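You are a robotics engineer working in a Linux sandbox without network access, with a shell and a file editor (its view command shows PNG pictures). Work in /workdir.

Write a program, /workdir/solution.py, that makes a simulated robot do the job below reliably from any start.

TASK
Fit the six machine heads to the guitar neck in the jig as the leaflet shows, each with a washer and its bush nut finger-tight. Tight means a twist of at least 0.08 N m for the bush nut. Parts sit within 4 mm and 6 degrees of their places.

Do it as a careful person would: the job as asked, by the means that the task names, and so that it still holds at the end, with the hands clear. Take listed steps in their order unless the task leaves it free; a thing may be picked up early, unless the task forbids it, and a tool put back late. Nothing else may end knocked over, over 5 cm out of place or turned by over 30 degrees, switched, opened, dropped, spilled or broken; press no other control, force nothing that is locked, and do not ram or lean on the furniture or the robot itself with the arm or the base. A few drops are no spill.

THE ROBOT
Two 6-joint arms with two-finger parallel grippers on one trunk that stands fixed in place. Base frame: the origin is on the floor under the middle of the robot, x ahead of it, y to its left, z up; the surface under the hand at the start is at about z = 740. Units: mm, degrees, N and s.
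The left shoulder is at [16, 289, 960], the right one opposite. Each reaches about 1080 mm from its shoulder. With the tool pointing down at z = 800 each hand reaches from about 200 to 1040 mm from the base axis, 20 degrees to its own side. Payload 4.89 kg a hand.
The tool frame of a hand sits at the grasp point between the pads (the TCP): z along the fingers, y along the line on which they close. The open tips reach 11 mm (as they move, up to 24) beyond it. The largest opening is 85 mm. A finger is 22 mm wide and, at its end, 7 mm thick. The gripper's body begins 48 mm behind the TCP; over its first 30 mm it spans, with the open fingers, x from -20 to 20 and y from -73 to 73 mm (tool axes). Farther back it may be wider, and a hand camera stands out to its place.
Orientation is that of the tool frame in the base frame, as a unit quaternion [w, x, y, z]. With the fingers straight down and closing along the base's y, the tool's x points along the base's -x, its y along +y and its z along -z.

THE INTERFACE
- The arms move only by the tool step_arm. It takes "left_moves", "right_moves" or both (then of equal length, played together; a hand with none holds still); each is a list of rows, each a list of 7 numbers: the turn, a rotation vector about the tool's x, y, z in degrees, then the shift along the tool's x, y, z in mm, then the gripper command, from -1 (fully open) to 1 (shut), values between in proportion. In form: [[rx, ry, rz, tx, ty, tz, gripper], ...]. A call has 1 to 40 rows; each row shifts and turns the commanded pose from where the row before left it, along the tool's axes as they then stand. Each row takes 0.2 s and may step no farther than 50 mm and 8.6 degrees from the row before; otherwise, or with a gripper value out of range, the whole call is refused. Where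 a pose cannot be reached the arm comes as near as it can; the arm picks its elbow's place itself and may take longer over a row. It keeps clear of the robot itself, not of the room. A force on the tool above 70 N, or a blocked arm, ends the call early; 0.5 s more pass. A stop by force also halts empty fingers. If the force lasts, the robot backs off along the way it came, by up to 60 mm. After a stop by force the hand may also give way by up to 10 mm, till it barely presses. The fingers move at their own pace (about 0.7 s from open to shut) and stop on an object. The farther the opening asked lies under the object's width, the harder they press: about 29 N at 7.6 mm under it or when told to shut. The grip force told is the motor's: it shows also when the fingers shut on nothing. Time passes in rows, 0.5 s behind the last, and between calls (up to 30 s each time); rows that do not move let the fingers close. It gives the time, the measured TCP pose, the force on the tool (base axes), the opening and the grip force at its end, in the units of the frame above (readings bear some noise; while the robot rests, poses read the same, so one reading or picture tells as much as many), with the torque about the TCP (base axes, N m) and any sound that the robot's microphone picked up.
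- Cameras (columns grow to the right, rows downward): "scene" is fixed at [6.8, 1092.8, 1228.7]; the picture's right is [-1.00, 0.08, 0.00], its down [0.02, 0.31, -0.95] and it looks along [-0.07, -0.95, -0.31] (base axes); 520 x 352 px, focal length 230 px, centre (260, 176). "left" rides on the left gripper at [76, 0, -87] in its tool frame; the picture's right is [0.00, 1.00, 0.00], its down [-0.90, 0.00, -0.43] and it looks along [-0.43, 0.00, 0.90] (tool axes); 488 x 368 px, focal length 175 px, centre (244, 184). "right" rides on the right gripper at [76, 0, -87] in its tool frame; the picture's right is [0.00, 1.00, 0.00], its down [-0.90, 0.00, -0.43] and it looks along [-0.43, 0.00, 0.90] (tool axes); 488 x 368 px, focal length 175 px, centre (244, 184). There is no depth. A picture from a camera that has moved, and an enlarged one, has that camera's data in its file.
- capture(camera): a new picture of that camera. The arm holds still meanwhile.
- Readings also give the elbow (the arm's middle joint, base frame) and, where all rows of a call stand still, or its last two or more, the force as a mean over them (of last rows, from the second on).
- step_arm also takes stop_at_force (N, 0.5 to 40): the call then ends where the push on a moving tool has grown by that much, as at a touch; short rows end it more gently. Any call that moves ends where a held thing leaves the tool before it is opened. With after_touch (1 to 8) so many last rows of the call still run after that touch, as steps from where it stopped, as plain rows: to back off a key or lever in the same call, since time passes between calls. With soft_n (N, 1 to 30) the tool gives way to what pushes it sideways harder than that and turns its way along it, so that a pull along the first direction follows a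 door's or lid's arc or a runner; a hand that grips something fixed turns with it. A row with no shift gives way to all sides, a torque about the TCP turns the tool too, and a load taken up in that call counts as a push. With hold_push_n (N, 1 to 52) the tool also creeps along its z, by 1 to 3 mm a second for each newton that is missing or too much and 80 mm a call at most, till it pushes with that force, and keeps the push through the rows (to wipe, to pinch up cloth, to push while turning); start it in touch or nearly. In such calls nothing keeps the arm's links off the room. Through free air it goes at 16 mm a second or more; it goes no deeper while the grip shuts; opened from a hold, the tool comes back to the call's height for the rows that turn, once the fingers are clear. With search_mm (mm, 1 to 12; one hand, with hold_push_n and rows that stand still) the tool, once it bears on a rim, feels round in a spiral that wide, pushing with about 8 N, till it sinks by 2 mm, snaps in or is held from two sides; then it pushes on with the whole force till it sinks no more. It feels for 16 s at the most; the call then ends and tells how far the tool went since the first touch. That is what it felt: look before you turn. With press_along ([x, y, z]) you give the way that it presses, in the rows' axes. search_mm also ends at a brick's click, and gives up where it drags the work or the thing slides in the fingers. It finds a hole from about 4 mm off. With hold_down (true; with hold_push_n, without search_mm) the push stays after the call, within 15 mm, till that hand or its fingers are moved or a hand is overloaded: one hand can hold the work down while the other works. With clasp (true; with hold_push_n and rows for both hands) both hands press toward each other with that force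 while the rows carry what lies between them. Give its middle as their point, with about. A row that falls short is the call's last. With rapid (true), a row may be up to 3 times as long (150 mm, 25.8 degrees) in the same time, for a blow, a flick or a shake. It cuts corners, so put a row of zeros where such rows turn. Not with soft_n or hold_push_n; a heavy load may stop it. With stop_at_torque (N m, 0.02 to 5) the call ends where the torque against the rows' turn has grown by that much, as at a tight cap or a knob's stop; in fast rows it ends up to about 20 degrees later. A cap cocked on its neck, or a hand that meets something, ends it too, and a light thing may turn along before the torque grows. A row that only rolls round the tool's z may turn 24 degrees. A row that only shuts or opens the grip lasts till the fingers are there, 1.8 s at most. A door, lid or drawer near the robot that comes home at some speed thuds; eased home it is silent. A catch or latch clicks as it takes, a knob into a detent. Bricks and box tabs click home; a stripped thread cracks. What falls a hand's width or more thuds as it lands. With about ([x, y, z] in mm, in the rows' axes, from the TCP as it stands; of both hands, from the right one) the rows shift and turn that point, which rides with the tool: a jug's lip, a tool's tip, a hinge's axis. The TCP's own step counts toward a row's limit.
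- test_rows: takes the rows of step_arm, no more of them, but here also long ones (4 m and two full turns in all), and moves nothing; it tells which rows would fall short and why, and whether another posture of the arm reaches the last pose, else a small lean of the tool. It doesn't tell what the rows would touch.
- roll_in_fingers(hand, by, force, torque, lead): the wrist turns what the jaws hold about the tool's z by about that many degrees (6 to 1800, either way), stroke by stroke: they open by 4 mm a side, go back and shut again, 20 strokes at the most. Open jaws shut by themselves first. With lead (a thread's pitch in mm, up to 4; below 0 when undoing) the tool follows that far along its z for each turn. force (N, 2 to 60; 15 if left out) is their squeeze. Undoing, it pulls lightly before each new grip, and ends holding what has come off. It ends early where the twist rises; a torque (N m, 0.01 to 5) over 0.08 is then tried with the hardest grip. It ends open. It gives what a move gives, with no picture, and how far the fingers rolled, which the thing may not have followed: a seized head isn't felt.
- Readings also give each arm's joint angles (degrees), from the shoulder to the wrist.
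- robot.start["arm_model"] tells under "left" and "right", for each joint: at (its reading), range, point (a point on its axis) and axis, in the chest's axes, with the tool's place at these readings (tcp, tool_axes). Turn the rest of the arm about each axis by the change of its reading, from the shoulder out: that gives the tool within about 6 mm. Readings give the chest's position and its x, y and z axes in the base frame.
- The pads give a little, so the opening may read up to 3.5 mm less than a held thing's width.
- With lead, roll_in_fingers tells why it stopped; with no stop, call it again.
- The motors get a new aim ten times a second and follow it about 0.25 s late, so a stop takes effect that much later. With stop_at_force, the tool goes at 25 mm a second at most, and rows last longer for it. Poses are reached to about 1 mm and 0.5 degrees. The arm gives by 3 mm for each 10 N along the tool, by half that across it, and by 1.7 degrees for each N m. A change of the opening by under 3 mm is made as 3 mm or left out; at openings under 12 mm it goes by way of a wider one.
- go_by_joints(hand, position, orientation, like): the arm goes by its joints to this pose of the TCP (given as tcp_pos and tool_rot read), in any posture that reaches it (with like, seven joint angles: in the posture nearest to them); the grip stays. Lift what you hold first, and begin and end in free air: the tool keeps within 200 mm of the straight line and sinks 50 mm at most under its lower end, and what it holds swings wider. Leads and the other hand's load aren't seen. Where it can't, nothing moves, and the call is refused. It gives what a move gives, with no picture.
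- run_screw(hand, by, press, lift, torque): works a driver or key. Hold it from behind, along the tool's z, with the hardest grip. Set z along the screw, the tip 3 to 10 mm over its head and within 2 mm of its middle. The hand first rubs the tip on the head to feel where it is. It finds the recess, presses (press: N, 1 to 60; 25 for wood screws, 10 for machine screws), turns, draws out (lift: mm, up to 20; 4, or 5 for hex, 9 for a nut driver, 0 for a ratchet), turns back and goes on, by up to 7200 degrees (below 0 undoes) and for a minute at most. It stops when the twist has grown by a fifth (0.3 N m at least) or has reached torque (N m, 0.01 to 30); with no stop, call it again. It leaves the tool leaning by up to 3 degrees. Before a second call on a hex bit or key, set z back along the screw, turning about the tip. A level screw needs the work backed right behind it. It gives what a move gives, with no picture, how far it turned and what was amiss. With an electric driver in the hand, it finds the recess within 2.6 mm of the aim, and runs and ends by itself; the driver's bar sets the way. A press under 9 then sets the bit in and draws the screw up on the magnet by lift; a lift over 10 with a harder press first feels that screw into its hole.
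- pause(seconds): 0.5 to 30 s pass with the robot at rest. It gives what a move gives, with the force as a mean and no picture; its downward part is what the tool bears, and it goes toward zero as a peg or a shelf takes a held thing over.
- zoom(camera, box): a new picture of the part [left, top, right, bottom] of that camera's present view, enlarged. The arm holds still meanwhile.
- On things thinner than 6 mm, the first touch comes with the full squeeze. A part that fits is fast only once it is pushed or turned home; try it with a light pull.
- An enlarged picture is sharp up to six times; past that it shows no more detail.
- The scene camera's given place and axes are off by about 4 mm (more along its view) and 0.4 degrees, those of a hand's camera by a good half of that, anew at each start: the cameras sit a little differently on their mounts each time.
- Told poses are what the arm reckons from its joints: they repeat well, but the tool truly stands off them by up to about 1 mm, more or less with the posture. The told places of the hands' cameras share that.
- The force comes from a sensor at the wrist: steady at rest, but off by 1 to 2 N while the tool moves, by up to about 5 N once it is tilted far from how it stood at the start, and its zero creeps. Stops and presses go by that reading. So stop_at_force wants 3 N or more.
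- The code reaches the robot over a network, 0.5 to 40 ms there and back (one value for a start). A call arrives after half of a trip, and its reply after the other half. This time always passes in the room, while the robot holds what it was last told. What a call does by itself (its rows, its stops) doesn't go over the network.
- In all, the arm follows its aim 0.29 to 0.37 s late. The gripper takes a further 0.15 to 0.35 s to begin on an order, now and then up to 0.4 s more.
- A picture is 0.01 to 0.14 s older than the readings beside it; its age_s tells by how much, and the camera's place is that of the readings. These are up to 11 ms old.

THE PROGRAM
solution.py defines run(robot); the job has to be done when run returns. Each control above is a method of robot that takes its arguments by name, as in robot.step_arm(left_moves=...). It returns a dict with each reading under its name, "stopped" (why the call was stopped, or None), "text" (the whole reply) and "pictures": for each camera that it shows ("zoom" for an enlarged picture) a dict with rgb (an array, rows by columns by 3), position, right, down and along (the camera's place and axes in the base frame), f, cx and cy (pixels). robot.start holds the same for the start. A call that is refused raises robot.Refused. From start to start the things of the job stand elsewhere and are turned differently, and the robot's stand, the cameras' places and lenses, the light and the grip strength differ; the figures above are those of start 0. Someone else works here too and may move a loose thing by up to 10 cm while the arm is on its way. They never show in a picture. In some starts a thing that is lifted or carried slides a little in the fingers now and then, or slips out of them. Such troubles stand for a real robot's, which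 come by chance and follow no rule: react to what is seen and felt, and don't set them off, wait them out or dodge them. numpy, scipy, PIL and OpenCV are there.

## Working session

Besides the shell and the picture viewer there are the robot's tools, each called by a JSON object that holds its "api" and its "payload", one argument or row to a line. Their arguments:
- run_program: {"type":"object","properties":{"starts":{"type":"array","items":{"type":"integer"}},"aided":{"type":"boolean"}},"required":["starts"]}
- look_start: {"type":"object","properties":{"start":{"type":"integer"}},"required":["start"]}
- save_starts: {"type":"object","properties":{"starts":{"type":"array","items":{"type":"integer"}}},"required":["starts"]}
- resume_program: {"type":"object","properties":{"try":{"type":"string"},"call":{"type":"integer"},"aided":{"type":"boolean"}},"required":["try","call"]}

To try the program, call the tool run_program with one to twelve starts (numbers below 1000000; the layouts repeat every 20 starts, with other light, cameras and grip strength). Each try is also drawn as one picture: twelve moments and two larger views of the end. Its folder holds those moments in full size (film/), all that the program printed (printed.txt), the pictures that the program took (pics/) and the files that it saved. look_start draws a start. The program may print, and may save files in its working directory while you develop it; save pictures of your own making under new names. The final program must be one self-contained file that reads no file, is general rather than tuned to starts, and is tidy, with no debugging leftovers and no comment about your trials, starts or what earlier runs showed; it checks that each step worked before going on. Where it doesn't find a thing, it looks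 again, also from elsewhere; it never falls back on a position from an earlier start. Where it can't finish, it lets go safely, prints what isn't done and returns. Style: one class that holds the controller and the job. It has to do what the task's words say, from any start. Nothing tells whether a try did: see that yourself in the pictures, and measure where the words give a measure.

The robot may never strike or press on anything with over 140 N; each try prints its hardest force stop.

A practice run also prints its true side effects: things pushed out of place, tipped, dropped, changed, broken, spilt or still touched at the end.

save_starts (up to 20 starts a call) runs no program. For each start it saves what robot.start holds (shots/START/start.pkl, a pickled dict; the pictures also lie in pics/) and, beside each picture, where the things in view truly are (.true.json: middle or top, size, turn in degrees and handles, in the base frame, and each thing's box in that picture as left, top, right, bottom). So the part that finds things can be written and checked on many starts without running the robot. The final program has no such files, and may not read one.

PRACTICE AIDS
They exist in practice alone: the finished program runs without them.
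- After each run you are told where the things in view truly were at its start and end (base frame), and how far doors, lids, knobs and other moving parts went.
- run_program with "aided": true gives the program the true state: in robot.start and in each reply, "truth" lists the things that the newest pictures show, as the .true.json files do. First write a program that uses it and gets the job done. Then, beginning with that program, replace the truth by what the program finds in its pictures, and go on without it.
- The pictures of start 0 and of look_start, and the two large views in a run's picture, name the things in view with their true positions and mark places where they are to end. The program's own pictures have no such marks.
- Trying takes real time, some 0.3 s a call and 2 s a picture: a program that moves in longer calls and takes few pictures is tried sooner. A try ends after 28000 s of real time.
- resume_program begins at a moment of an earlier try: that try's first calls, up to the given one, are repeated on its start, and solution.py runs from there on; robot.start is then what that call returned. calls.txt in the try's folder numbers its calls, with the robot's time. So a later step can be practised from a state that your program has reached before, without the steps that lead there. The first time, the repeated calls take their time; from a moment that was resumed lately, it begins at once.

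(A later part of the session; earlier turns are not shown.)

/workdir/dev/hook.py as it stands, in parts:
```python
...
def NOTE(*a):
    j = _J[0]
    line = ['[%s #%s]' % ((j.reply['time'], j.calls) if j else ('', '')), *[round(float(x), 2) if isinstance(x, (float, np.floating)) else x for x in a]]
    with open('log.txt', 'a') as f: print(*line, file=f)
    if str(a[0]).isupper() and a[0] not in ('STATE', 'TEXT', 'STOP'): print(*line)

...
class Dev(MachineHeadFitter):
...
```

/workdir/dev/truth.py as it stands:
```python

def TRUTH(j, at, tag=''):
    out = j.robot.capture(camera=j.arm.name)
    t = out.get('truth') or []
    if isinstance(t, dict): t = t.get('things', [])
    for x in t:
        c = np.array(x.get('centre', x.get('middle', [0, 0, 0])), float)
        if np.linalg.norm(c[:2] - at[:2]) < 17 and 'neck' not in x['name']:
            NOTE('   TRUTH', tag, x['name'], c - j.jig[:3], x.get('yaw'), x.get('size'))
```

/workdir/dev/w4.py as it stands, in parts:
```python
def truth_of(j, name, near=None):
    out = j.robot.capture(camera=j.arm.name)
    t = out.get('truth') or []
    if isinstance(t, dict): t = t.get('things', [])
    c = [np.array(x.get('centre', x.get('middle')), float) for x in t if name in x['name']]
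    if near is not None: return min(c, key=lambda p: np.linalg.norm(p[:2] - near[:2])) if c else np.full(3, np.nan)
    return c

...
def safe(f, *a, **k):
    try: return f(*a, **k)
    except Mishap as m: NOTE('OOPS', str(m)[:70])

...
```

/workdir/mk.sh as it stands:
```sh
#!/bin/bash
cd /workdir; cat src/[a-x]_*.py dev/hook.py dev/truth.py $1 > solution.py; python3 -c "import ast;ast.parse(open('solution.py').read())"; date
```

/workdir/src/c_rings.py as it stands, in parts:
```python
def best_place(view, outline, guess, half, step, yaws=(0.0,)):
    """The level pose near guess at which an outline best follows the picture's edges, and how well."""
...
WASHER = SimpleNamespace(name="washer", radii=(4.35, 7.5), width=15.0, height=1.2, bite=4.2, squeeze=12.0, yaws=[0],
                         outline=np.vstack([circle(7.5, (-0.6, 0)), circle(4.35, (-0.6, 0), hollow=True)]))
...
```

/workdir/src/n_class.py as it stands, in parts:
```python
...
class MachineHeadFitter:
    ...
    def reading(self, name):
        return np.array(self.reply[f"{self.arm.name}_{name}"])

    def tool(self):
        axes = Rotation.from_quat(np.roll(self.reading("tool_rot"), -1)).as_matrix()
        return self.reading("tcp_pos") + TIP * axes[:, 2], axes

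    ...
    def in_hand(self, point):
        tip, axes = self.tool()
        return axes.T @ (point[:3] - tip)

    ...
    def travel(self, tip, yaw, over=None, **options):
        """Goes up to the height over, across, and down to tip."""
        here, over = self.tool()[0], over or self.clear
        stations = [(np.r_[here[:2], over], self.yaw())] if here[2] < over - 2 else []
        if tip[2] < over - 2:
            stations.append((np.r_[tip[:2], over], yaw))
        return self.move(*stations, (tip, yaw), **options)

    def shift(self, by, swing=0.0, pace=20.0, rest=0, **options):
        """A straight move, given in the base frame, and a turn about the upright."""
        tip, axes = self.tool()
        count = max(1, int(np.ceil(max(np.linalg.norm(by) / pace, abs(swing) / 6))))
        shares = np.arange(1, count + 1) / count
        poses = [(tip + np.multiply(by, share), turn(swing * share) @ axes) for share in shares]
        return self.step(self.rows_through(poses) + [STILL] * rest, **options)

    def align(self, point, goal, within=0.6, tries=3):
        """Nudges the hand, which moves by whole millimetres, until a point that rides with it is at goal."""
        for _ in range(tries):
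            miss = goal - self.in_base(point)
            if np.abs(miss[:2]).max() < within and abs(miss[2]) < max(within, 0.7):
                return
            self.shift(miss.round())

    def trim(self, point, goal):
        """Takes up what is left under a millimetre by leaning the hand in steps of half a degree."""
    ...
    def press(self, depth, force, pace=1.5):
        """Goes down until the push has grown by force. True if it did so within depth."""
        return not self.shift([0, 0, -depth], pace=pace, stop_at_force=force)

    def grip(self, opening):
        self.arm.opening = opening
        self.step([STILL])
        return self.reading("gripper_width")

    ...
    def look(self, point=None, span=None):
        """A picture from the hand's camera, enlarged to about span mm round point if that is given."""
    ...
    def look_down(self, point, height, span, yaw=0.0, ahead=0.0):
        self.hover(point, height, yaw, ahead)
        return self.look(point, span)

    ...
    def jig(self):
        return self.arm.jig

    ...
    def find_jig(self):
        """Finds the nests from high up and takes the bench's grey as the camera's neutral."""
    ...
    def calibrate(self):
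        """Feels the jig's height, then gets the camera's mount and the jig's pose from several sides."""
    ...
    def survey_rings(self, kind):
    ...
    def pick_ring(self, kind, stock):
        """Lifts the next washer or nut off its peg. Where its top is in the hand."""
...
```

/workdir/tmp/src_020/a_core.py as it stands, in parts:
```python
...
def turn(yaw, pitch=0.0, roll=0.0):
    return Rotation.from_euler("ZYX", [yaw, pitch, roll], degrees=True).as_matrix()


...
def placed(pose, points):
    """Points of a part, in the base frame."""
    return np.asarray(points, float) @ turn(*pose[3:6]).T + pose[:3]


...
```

View /workdir/tmp/s1.png

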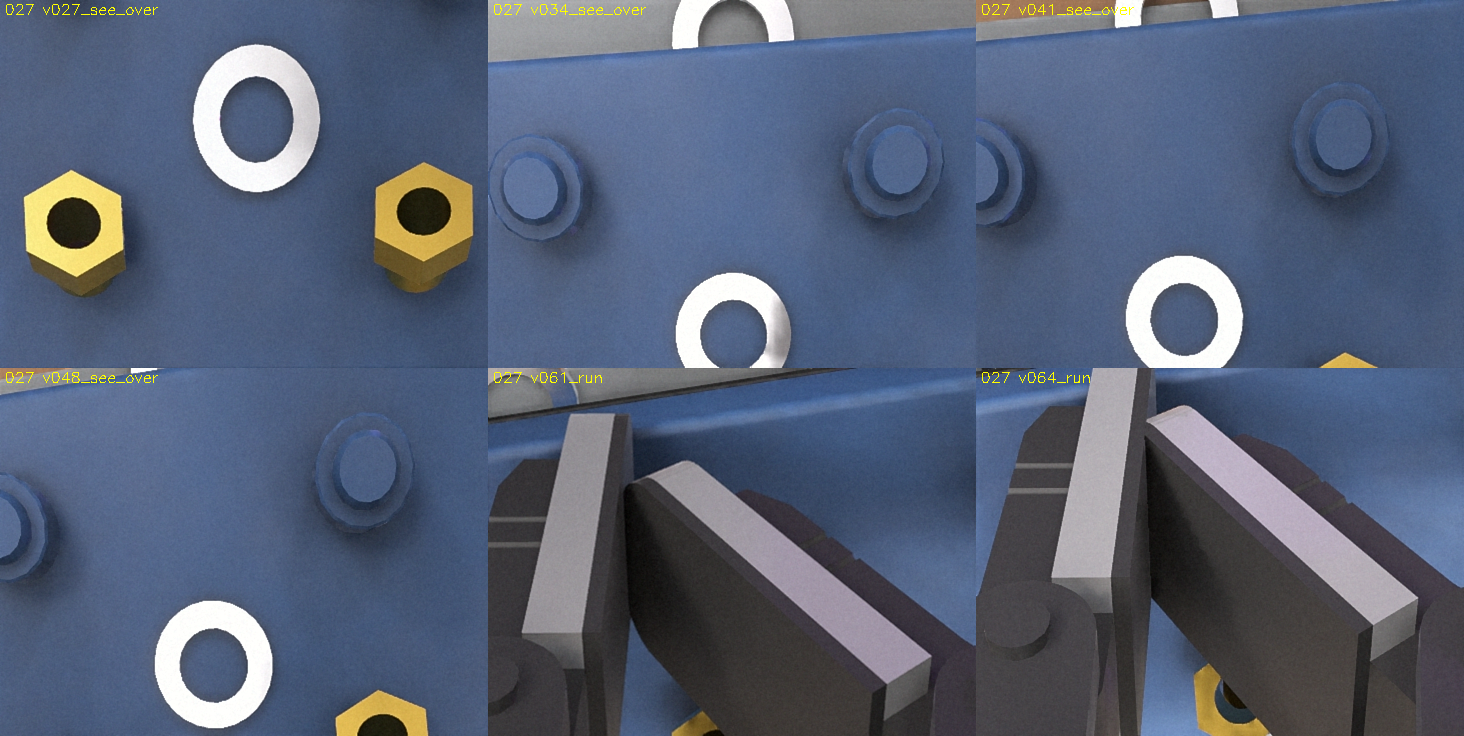

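```bash
cd /workdir && cat dev/wlib.py > dev/w4.py; cat >> dev/w4.py <<'EOF'

LINE = np.array([[0.0, y, -1, 0, 0, 0] for y in np.r_[-18:-8:0.5, 9:19:0.5]])

def see_over(j, w, edge):
    """w: washer guess (top), edge: pose on the edge line, +x inward."""
    view = j.look_down(w, w[2] + 25, 85, yaw=edge[3], ahead=-4)
    pose, met = best_place(view, WASHER.outline, w, (8, 8, 0), 0.4)
    w = pose[:3]
    foot = placed(edge, [0, ((w - edge[:3]) @ turn(edge[3]))[1], 0])
    e, emet = best_place(view, LINE, foot, (3, 0, 0), 0.3, edge[3] + np.arange(-3, 3.1, 0.5))
    if emet < 0.6: e = np.r_[foot, edge[3:]]
    return w, e, ((w - e[:3]) @ turn(e[3]))[0], met, emet

def push(j, w, by, yaw):
    j.arm.opening = 0.0
    u = by / np.linalg.norm(by)
    at = w - u * (18.3 + 2) - [0, 0, 0.8]
    j.travel(at + [0, 0, 2], yaw, over=w[2] + 16, rest=1, pace=30)
    j.align(np.zeros(3), at, within=0.55)
    j.shift([0, 0, round(at[2] - j.tool()[0][2])], rest=1)
    t0, f0 = j.tool()[0], j.reading('ft_force')
    goal = at + by + 2 * u
    j.shift((goal - j.tool()[0]) * [1, 1, 0] - u * 0.5, pace=4, rest=2)
    j.trim(np.zeros(3), goal)
    NOTE('PUSH', by, j.tool()[0] - goal, 'z', t0[2] - w[2] + 1.2, j.tool()[0][2] - w[2] + 1.2, f0, j.reading('ft_force'))
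    j.shift(-2 * u + [0, 0, 3], pace=4)

def run(robot):
    j = Dev(robot); j.arm = j.left
    j.find_jig(); j.calibrate()
    stock = j.survey_rings(WASHER)
    a, b = stock[2].copy(), stock[3].copy()
    yaw = np.degrees(np.arctan2(*(stock[-1] - stock[0])[[1, 0]])) - 90
    j.pick_ring(WASHER, [stock[2]])
    top = j.bench + 8
    mid = (a + b) / 2
    w = np.r_[(mid + turn(yaw) @ [16, 0, 0])[:2], top + 1.2]
    j.travel(w + [0, 0, 3], yaw, over=top + 22)
    j.press(8, 3); NOTE('BOARD', j.tool()[0][2] - j.bench)
    j.grip(22.0); j.shift([0, 0, 14])
    edge = np.r_[(mid + turn(yaw) @ [-13, 0, 0])[:2], top, yaw, 0, 0]
    for want in (4, 3, 2, 1.2):
        for _ in range(4):
            w, edge, c, met, emet = see_over(j, w, edge)
            NOTE('SEE', c, met, emet, w - j.jig[:3], edge[3])
            if met < 0.6: return
            if c - want < 0.55: break
            by = turn(edge[3]) @ [want - c, 0, 0]
            push(j, w, by, edge[3]); w = w + by
        else: return
        j.arm.opening = 20.0
        spot = np.r_[(w + turn(edge[3]) @ [-c - 11.2, 0, 0])[:2], top - 3.5]
        j.travel(spot + turn(edge[3]) @ [-2, 0, 0], edge[3], over=top + 16, pace=15, stop_at_force=6)
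        j.align(np.zeros(3), spot); j.trim(np.zeros(3), spot)
        off = j.in_hand(w)
        safe(j.grip, 12.2)
        wd, gf = j.reading('gripper_width'), j.reading('gripper_force')
        j.look(w, 50)
        safe(j.shift, [0, 0, 8], pace=3, rest=1)
        NOTE('PINCH', c, off, wd, gf, 'up', j.reading('gripper_width'), j.reading('gripper_force'), truth_of(j, 'washer', w) - w)
        j.look(w + [0, 0, 8], 50)
        if j.reading('gripper_force') > 3:
            j.shift(turn(edge[3]) @ [6, 0, 0]); safe(j.press, 10, 3); w = w + turn(edge[3]) @ [6, 0, 0]
        safe(j.grip, 20.0); j.shift([0, 0, 10])
EOF
./mk.sh dev/w4.py
```

```text
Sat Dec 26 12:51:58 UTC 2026
```

{"api": "run_program", "payload": {
  "starts": [0],
  "aided": true
}}

```text
start 0: the program ran to its end; ended at 55 s after 36 calls; force stops 0; side effects: none; picture: runs/028_start0/film.png
truly, at the start (base frame, mm): guitar neck middle [692.0, -105.0, 779.0], turned -92.0 degrees; machine head middle [386.0, -199.0, 759.0], turned 177.0 degrees; washer middle [392.0, 129.0, 757.0], turned -90.0 degrees; machine head middle [440.0, -165.0, 759.0], turned 153.0 degrees; washer middle [392.0, 87.0, 757.0], turned -90.0 degrees; machine head middle [397.0, -285.0, 759.0], turned -164.0 degrees; washer middle [392.0, 45.0, 757.0], turned -90.0 degrees; machine head middle [409.0, -471.0, 759.0], turned -40.0 degrees; washer middle [392.0, 3.0, 757.0], turned -90.0 degrees; machine head middle [415.0, -347.0, 759.0], turned 95.0 degrees; washer middle [392.0, -39.0, 757.0], turned -90.0 degrees; machine head middle [434.0, -399.0, 759.0], turned 82.0 degrees; washer middle [392.0, -81.0, 757.0], turned -90.0 degrees; bush nut middle [426.0, 129.0, 753.0], turned -90.0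 degrees; bush nut middle [426.0, 87.0, 753.0], turned -90.0 degrees; bush nut middle [426.0, 45.0, 753.0], turned -90.0 degrees
truly, at the end (base frame, mm): guitar neck middle [692.0, -105.0, 779.0], turned -92.0 degrees; machine head middle [386.0, -199.0, 759.0], turned 177.0 degrees; machine head middle [440.0, -165.0, 759.0], turned 153.0 degrees; washer middle [392.0, 87.0, 757.0], turned -90.0 degrees; machine head middle [397.0, -285.0, 759.0], turned -164.0 degrees; washer middle [391.0, 46.0, 757.0], turned -88.0 degrees; machine head middle [409.0, -471.0, 759.0], turned -40.0 degrees; washer middle [408.0, 25.0, 749.0], turned -90.0 degrees; machine head middle [415.0, -347.0, 759.0], turned 95.0 degrees; washer middle [392.0, -39.0, 757.0], turned -90.0 degrees; machine head middle [434.0, -399.0, 759.0], turned 82.0 degrees; washer middle [392.0, -81.0, 757.0], turned -90.0 degrees; bush nut middle [426.0, 129.0, 753.0], turned -90.0 degrees; bush nut middle [426.0, 87.0, 753.0], turned -90.0 degrees; bush nut middle [426.0, 45.0, 753.0], turned -90.0 degrees; bush nut middle [426.0, 3.0, 753.0], turned -90.0 degrees
[38.1 #23] BOARD 7.7
[43.2 #27] SEE 29.0 0.99 0.05 [-138.99  -32.1    -2.8 ] 0.0
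[51.0 #33] PUSH [-25.   0.   0.] [-0.07  0.24  0.82] z 0.8 1.22 [-0.2  0.6  0.1] [0.6 0.1 0.4]
[54.5 #36] SEE 7.67 0.1 0.95 [-161.29  -24.2    -2.8 ] 0.0
```

```bash
cd /workdir && ls && cat mk.sh && wc -l src/*.py dev/*.py && cat src/a_core.py
```

```text
dev
mk.sh
pics
runs
shots
solution.py
src
start0
tmp
#!/bin/bash
cd /workdir; cat src/[a-x]_*.py dev/hook.py dev/truth.py $1 > solution.py; python3 -c "import ast;ast.parse(open('solution.py').read())"; date
  203 src/a_core.py
   58 src/b_heads.py
   59 src/c_rings.py
   37 src/d_neck.py
  680 src/n_class.py
   19 dev/e1.py
   32 dev/e2.py
   42 dev/e3.py
   14 dev/e4.py
    2 dev/full.py
   42 dev/hook.py
   65 dev/lib.py
    6 dev/m1.py
   20 dev/m2.py
   25 dev/m3.py
   43 dev/m4.py
   28 dev/m5.py
   16 dev/m6.py
   22 dev/m7.py
   23 dev/m7a.py
   13 dev/m8.py
   13 dev/m9.py
   22 dev/off.py
    6 dev/sheet.py
    9 dev/truth.py
   54 dev/vis.py
   43 dev/w1.py
   27 dev/w2.py
   61 dev/w3.py
   98 dev/w4.py
   34 dev/wlib.py
 1816 total
"""Fits six machine heads to a guitar neck in its jig, in the leaflet's order:
heads into the nests, the neck over their posts, the washers, the bush nuts.

Lengths are mm and angles degrees. A part's pose is [x, y, z, yaw, pitch, roll].
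"""
from types import SimpleNamespace

import cv2
import numpy as np
from scipy import ndimage
from scipy.spatial.transform import Rotation

# The hand.
DOWN = np.diag([-1.0, 1.0, -1.0])
CAMERA_PLACE = np.array([75.7, 0.0, -86.3])
CAMERA_AXES = np.array([[0.0, -0.9028, -0.43], [1.0, 0.0, 0.0], [0.0, -0.43, 0.9028]])
TIP = 24.4                  # the nearly shut fingertips, beyond the TCP
OPENING = 85.0
STILL = [0.0] * 6
REACH = 885.0               # from an arm's upright axis, with the fingers down near the bench
WRIST = 162.0               # the wrist's turn either way

# The jig, from the middle of its nests; the neck's holes lie on the same grid.
BENCH = 740.0
JIG_HEIGHT = 12.0
GRID = np.array([[x, y, 0.0] for x in (26.0, -26.0) for y in (43.0, 0.0, -43.0)])

# A machine head, from the foot of its post's axis.
HEAD_HEIGHT = 38.0
KEY = np.array([-29.85, 6.0, 6.5])


def turn(yaw, pitch=0.0, roll=0.0):
    return Rotation.from_euler("ZYX", [yaw, pitch, roll], degrees=True).as_matrix()


def wrap(angle, period=360.0):
    return (angle + period / 2) % period - period / 2


def placed(pose, points):
    """Points of a part, in the base frame."""
    return np.asarray(points, float) @ turn(*pose[3:6]).T + pose[:3]


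def solve(residual, start, pull, scales):
    """Robust least squares; pull holds each unknown toward its starting value."""
    x = np.array(start, float)
    hold = np.asarray(pull, float) ** 2 + 1e-6
    for scale in scales:
        r = residual(x)
        slope = np.column_stack([(residual(x + 1e-3 * e) - r) / 1e-3 for e in np.eye(len(x))])
        weighted = slope.T / (1 + (r / scale) ** 2) ** 2
        x -= np.linalg.solve(weighted @ slope + np.diag(hold), weighted @ r + hold * (x - start))
    return x


# Pictures. A view has rgb, its camera's place and axes, f and the principal point.

def remounted(view, mount):
    """The view with its camera shifted and turned by the mount's error."""
    tilt = Rotation.from_rotvec(mount[3:], degrees=True).as_matrix()
    return SimpleNamespace(**{**vars(view), "place": view.told_place + view.told_axes @ mount[:3],
                              "axes": view.told_axes @ tilt})


def project(view, points):
    q = (np.asarray(points, float) - view.place) @ view.axes
    return view.f * q[..., :2] / np.maximum(q[..., 2:], 1.0) + view.centre


def rays(view, pixels):
    q = (pixels - view.centre) / view.f
    return np.column_stack([q, np.ones(len(q))]) @ view.axes.T


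def sample(view, image, points):
    """The image's values where it shows these points; NaN beyond its border."""
    uv = project(view, points).astype(np.float32)
    if uv.ndim == 2:
        return sample(view, image, np.asarray(points)[None])[0]
    return cv2.remap(image, uv[..., 0], uv[..., 1], cv2.INTER_LINEAR, borderValue=[np.nan] * 4)


def plan(view, image, middle, half, step):
    """The image as a map of the level plane through middle, and each cell's point."""
    xs, ys = (middle[i] + np.arange(-half[i], half[i], step) for i in (0, 1))
    cells = np.stack([*np.meshgrid(xs, ys, indexing="ij"), np.full((len(xs), len(ys)), middle[2])], -1)
    return sample(view, image, cells), cells


def best_matches(image, cells, pattern, half, yaws, count=1, apart=20.0):
    """Where a map looks most like pattern(x, y), which is NaN where it doesn't matter."""
    step = cells[1, 0, 0] - cells[0, 0, 0]
    known = np.isfinite(image)
    if not known.any():
        return []
    image = np.where(known, image, np.median(image[known])).astype(np.float32)
    top, top_yaw = np.full(image.shape, -1.0), np.zeros(image.shape)
    n = np.ceil(np.array(half) / step).astype(int)
    gx, gy = np.mgrid[-n[0]:n[0] + 1, -n[1]:n[1] + 1] * step
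    floor = (0.15 * image.std()) ** 2
    for yaw in yaws:
        c, s = np.cos(np.radians(yaw)), np.sin(np.radians(yaw))
        shape = pattern(c * gx + s * gy, c * gy - s * gx)
        used = np.isfinite(shape)
        shape = np.where(used, (shape - np.nanmean(shape)) / np.nanstd(shape), 0.0)
        mean, square, cross = (cv2.filter2D(a, -1, (k / used.sum()).astype(np.float32))
                               for a, k in ((image, used), (image ** 2, used), (image, shape)))
        score = cross / np.sqrt(np.maximum(square - mean ** 2, 0) + floor + 1e-12)
        top_yaw[score > top] = yaw
        top = np.maximum(top, score)
    top[~known] = -1
    found = []
    for _ in range(count):
        at = np.unravel_index(top.argmax(), top.shape)
        found.append((top[at], np.r_[cells[at], top_yaw[at], 0.0, 0.0]))
        top[np.linalg.norm(cells - cells[at], axis=-1) < apart] = -1
    return found


# Outlines. A row is [x, y, outward x, outward y, z if that side faces the camera, z if not].

def circle(radius, heights=(0.0, 0.0), count=48, at=(0.0, 0.0), hollow=False):
    a = np.linspace(0, 2 * np.pi, count, endpoint=False)
    out = np.column_stack([np.cos(a), np.sin(a)])
    return np.column_stack([radius * out + at[:2], -out if hollow else out, np.tile(heights, (count, 1))])


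def rectangle(half, heights, at=(0.0, 0.0), hollow=False, count=8):
    rows = []
    for nx, ny in ((1, 0), (-1, 0), (0, 1), (0, -1)):
        for t in np.linspace(-0.8, 0.8, count):
            sign = -1 if hollow else 1
            rows.append([at[0] + half[0] * (nx or t), at[1] + half[1] * (ny or t), sign * nx, sign * ny, *heights])
    return np.array(rows)


def rounded(half, radius, at, count=64):
    a = (np.arange(count) + 0.5) * 2 * np.pi / count
    points = np.column_stack([np.cos(a), np.sin(a)]) * half
    core = np.clip(points, radius - np.array(half), np.array(half) - radius)
    out = (points - core) / np.linalg.norm(points - core, axis=1, keepdims=True)
    return np.column_stack([core + radius * out + at[:2], out, np.full((count, 2), at[2])])


def trace(view, image, outline, pose, reach):
    """Finds, across each outline point, where the image falls most steeply outward."""
    eye = (view.place - pose[:3]) @ turn(*pose[3:])
    facing = ((eye[:2] - outline[:, :2]) * outline[:, 2:4]).sum(1) > 0
    points = np.column_stack([outline[:, :2], np.where(facing, outline[:, 4], outline[:, 5])])
    normals = np.column_stack([outline[:, 2:4], np.zeros(len(outline))])
    step = np.linalg.norm(eye) / view.f / 2
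    n = int(reach / step) + 3
    offsets = np.arange(-n, n + 1) * step
    profile = sample(view, image, placed(pose, points[:, None] + offsets[:, None] * normals[:, None]))
    fall = np.nan_to_num(-ndimage.gaussian_filter1d(profile, 1.6, axis=1, order=1, mode="nearest"))
    peak = fall[:, 1:-1].argmax(1) + 1
    before, most, after = (fall[np.arange(len(fall)), peak + i] for i in (-1, 0, 1))
    good = (most >= before) & (most >= after) & (most > max(1e-9, 0.2 * np.percentile(most, 75)))
    shift = offsets[peak] + step * 0.5 * (before - after) / np.minimum(before - 2 * most + after, -1e-12)
    pixels = project(view, placed(pose, points + shift[:, None] * normals))
    return points[good], normals[good], pixels[good]


def gaps(view, edges, pose):
    """How far the traced edges lie outside the outline of a part at this pose."""
    points, normals, pixels = edges
    axes = turn(*pose[3:6])
    eye, way = (view.place - pose[:3]) @ axes, rays(view, pixels) @ axes
    hits = eye + way * ((points[:, 2] - eye[2]) / way[:, 2])[:, None]
    return ((hits - points) * normals).sum(1)


def fit(view, image, outline, pose, reaches, pull):
    """The pose that lays the outline on the picture's edges, and the share of it that is met."""
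    first, pose = np.array(pose, float), np.array(pose, float)
    for reach in reaches:
        edges = trace(view, image, outline, pose, reach)
        if len(edges[0]) < 8:
            return first, 0.0
        pose = solve(lambda p: gaps(view, edges, p), pose, pull, (reach, reach / 2, reach / 4))
    slack = max(0.3, 0.8 * np.linalg.norm(view.place - pose[:3]) / view.f)
    return pose, np.sum(np.abs(gaps(view, edges, pose)) < slack) / len(outline)


def blueness(rgb):
    return (rgb[..., 2] - rgb[..., 0]) / (rgb[..., 2] + rgb[..., 0] + 20)


def nests_pattern(x, y):
    x, y = np.abs(np.abs(x) - 26), np.abs(y - 43 * np.clip(np.round(y / 43), -1, 1))
    edge = np.maximum(x - 14.4, y - 16.4)
    return np.where(edge < 8, (edge < 0) & (edge > -4), np.nan)


NESTS = np.vstack([rectangle((14.4, 16.4), (1, 3), at) for at in GRID]
                  + [rectangle((10.4, 12.4), (1, 2), at, hollow=True) for at in GRID])
KEY_OUTLINE = rounded((6.75, 9.0), 5.3, KEY)
KEY_OUTLINE = KEY_OUTLINE[(KEY_OUTLINE[:, 2] < 0) | (np.abs(KEY_OUTLINE[:, 1] - KEY[1]) > 3)]
FIXED = 1e3
LEVEL = (0, 0, 0.05, 0, FIXED, FIXED)
FLAT = (0, 0, FIXED, 0, FIXED, FIXED)
```

```bash
cd /workdir && cat src/b_heads.py src/c_rings.py src/d_neck.py
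```

```text
def creaminess(rgb):
    red, green, blue = np.moveaxis(rgb, -1, 0)
    return (red + green - 2 * blue) / (red + green + 2 * blue + 20)


def key_pattern(x, y):
    edge = (np.abs(x / 6.7) ** 3 + np.abs(y / 9.0) ** 3) ** (1 / 3)
    return np.where(edge < 1.5, edge < 1, np.nan)


def edge_field(flat, blur=1.0):
    """Each cell's edge direction as a complex number of twice its angle; near 1 in size on a clear edge."""
    flat = np.log(np.maximum(flat, 0) + 20)
    gx, gy = (np.nan_to_num(blur * ndimage.gaussian_filter(flat, (blur, blur, 0), order)) for order in ((1, 0, 0), (0, 1, 0)))
    return ((gx + 1j * gy) ** 2).mean(-1) / ((gx ** 2 + gy ** 2).mean(-1) + 0.02 ** 2)


def body_evidence(view, pose):
    """How plainly the picture shows the sides of a head's shaft and body."""
    step = max(0.5, 0.6 * np.linalg.norm(view.place - pose[:3]) / view.f)
    x, y = np.mgrid[-30:18:step, -20:20:step]
    along = edge_field(sample(view, view.rgb, placed(pose, np.stack([x, y, np.full_like(x, KEY[2])], -1)))).real
    shaft = [-along[(np.abs(x + 17.5) < 4.5) & (np.abs(y - side) < 1.5)].mean() for side in (3.3, 8.7)]
    sides = [-along[(np.abs(x) < 7) & (np.abs(y - side) < 2)].mean() for side in (-12, 12)]
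    ends = [along[(np.abs(y + 4) < 5) & (np.abs(x - end) < 2)].mean() for end in (-10, 10)]
    return float(np.mean(shaft + shaft + sides + ends))


def heads_in(view, middle, half, count):
    """Poses of the upright machine heads on the level surface round middle."""
    level = np.r_[middle[:2], middle[2] + KEY[2]]
    step = max(0.7, (view.place[2] - level[2]) / view.f)
    rgb, cells = plan(view, cv2.GaussianBlur(view.rgb, (0, 0), 0.8), level, half, step)
    cream = creaminess(rgb)
    bright = rgb[..., 1] / np.nanmedian(rgb[..., 1])
    likeness = np.clip(cream + 0.1 * (bright - 1), 0, 0.1) * np.clip((0.24 - cream) / 0.1, 0, 1)
    found = []
    for score, key in best_matches(likeness, cells, key_pattern, (14, 14), range(0, 180, 15), count):
        if score < 0.5:
            break
        pose, met = fit_key(view, np.r_[key[:3] - turn(key[3]) @ KEY, key[3:]], (2.5, 1.5, 1.0), FLAT)
        if met < 0.6:
            continue
        ways = [np.r_[placed(pose, KEY) - turn(yaw) @ KEY, yaw, 0, 0]
                for yaw in pose[3] + np.r_[-12:13:4, 168:193:4]]
        evidence = [body_evidence(view, way) for way in ways]
        if score + max(evidence) > 1.12 and max(evidence) > 0.28:
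            found.append(ways[np.argmax(evidence)])
    return found


def fit_key(view, pose, reaches, pull):
    """Fits a head by its key, turning about the key's middle."""
    outline = KEY_OUTLINE - [*KEY[:2], 0, 0, KEY[2], KEY[2]]
    key, met = fit(view, view.rgb[..., 1], outline, np.r_[placed(pose, KEY), pose[3:]], reaches, pull)
    return np.r_[placed(key, -KEY), key[3:]], met


def best_place(view, outline, guess, half, step, yaws=(0.0,)):
    """The level pose near guess at which an outline best follows the picture's edges, and how well."""
    field = edge_field(view.rgb, max(1.0, 0.6 * step * view.f / np.linalg.norm(guess[:3] - view.place)))
    field = np.dstack([field.real, field.imag]).astype(np.float32)

    def search(place, yaw, half, step):
        points = outline[:, [0, 1, 5]] @ turn(yaw).T
        along = np.column_stack([-outline[:, 3], outline[:, 2], np.zeros(len(outline))]) @ turn(yaw).T
        run = project(view, place + points + 0.1 * along) - project(view, place + points)
        angle = 2 * np.arctan2(run[:, 0], run[:, 1])
        wanted = -np.column_stack([np.cos(angle), np.sin(angle)])
        steps = [np.arange(-int(h / step + 0.01), int(h / step + 0.01) + 1) * step for h in half]
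        places = place + np.stack(np.meshgrid(*steps), -1).reshape(-1, 3)
        score = (np.nan_to_num(sample(view, field, places[:, None] + points)) * wanted).sum(-1).mean(-1)
        return np.r_[places[score.argmax()], yaw, 0, 0], score.max()

    rough = [search(guess[:3], yaw, half, step)[0] for yaw in yaws]
    return max((search(pose[:3], pose[3], np.minimum(half, step), step / 4) for pose in rough), key=lambda fit: fit[1])


POST = np.vstack([circle(2.0, count=32), circle(3.0, (-1.0, -1.0), 32)])


def post_top(view, guess, reach):
    """The middle of a post's top near guess, and how round it looks."""
    top, met = best_place(view, POST, guess, (reach, reach, 0), 0.2)
    return top[:3], met


def hexagon(half, heights):
    """Flats face along y."""
    side = rectangle((half, half * np.tan(np.pi / 6)), heights)[:8]
    return np.vstack([np.column_stack([side[:, :2] @ spin, side[:, 2:4] @ spin, side[:, 4:]])
                      for spin in (turn(angle)[:2, :2] for angle in range(30, 360, 60))])


# The small parts, from the middle of their top faces. bite is how far the fingertips go below those.
WASHER = SimpleNamespace(name="washer", radii=(4.35, 7.5), width=15.0, height=1.2, bite=4.2, squeeze=12.0, yaws=[0],
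                         outline=np.vstack([circle(7.5, (-0.6, 0)), circle(4.35, (-0.6, 0), hollow=True)]))
NUT = SimpleNamespace(name="bush nut", radii=(3.1, 5.8), width=11.0, height=9.5, bite=4.2, squeeze=3.0,
                      yaws=range(-30, 30, 3), outline=np.vstack([hexagon(5.5, (0, 0)), circle(3.1, count=24, hollow=True)]))
PEG_HEIGHT = 17.3           # the top of a washer or nut on its peg, above the bench
FACE = 24.8                 # the seated headstock's face, above the jig
SEATED = 30.4               # a tight nut's top, above the jig
THREAD = 4.5                # its way down from the start of the thread
PITCH = 0.75
TWIST = 0.15                # N m, well over the 0.08 that counts as tight


def rings_in(view, kind, middle, half, count):
    """The places, level with middle, that look most like a bright washer or nut, each with its score."""
    def pattern(x, y):
        radius = np.hypot(x, y)
        return np.where(radius < 10.5, (radius > kind.radii[0]) & (radius < kind.radii[1]), np.nan)

    flat, cells = plan(view, np.log(view.rgb[..., 0] + 20), middle, half, 0.6)
    return [(score, pose[:3]) for score, pose in best_matches(flat, cells, pattern, (11, 11), [0], count, 12)]


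# The neck, from the middle of its holes on the headstock's face; +y is toward its tip.
BOARD = 10.8                # the fingerboard, above that face
FRETS = -89.0 - 628.0 * (1 - 0.5 ** (np.arange(23) / 12))
DOTS = [(0.0, (FRETS[n - 1] + FRETS[n]) / 2) for n in (3, 5, 7, 9, 15, 17, 19, 21)]
BALANCE = np.array([0.0, -247.0, BOARD])
HEEL = np.array([0.0, -490.0, BOARD])
HOLES = np.vstack([circle(5.2, count=24, at=at, hollow=True) for at in GRID])
FINGERBOARD = np.vstack([circle(3.2, (BOARD, BOARD), 32, at) for at in DOTS]
                        + [rectangle((17.0, 1.1), (BOARD + 0.5, BOARD + 0.5), (0, y))[16:] for y in FRETS[1:]])


def holes_pattern(x, y):
    edge = np.hypot(np.abs(x) - 26, y - 43 * np.clip(np.round(y / 43), -1, 1))
    return np.where(edge < 10, edge > 5.2, np.nan)


def fingerboard_pattern(x, y):
    """The fingerboard round its balance point."""
    y = y + BALANCE[1]
    dots = np.min([np.hypot(x, y - at[1]) for at in DOTS], axis=0) < 3.5
    frets = np.min(np.abs(y[..., None] - FRETS), axis=-1) < 1.5
    return np.where((np.abs(x) < 17) & (np.abs(y - BALANCE[1]) < 140), 2 * dots + frets, np.nan)


def redness(rgb):
    return rgb[..., 0] - rgb[..., 1]


def fit_fingerboard(view, pose, stretch, reaches):
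    """Fits the neck by the frets and dots between two stations along it."""
    outline = FINGERBOARD[(FINGERBOARD[:, 1] > stretch[0]) & (FINGERBOARD[:, 1] < stretch[1])]
    middle = np.array([0.0, np.mean(stretch), BOARD])
    local, met = fit(view, view.rgb[..., 1], outline - [0, middle[1], 0, 0, BOARD, BOARD],
                     np.r_[placed(pose, middle), pose[3:]], reaches, (0, 0, 0.02, 0, FIXED, 0.05))
    return np.r_[placed(local, -middle), local[3:]], met
```

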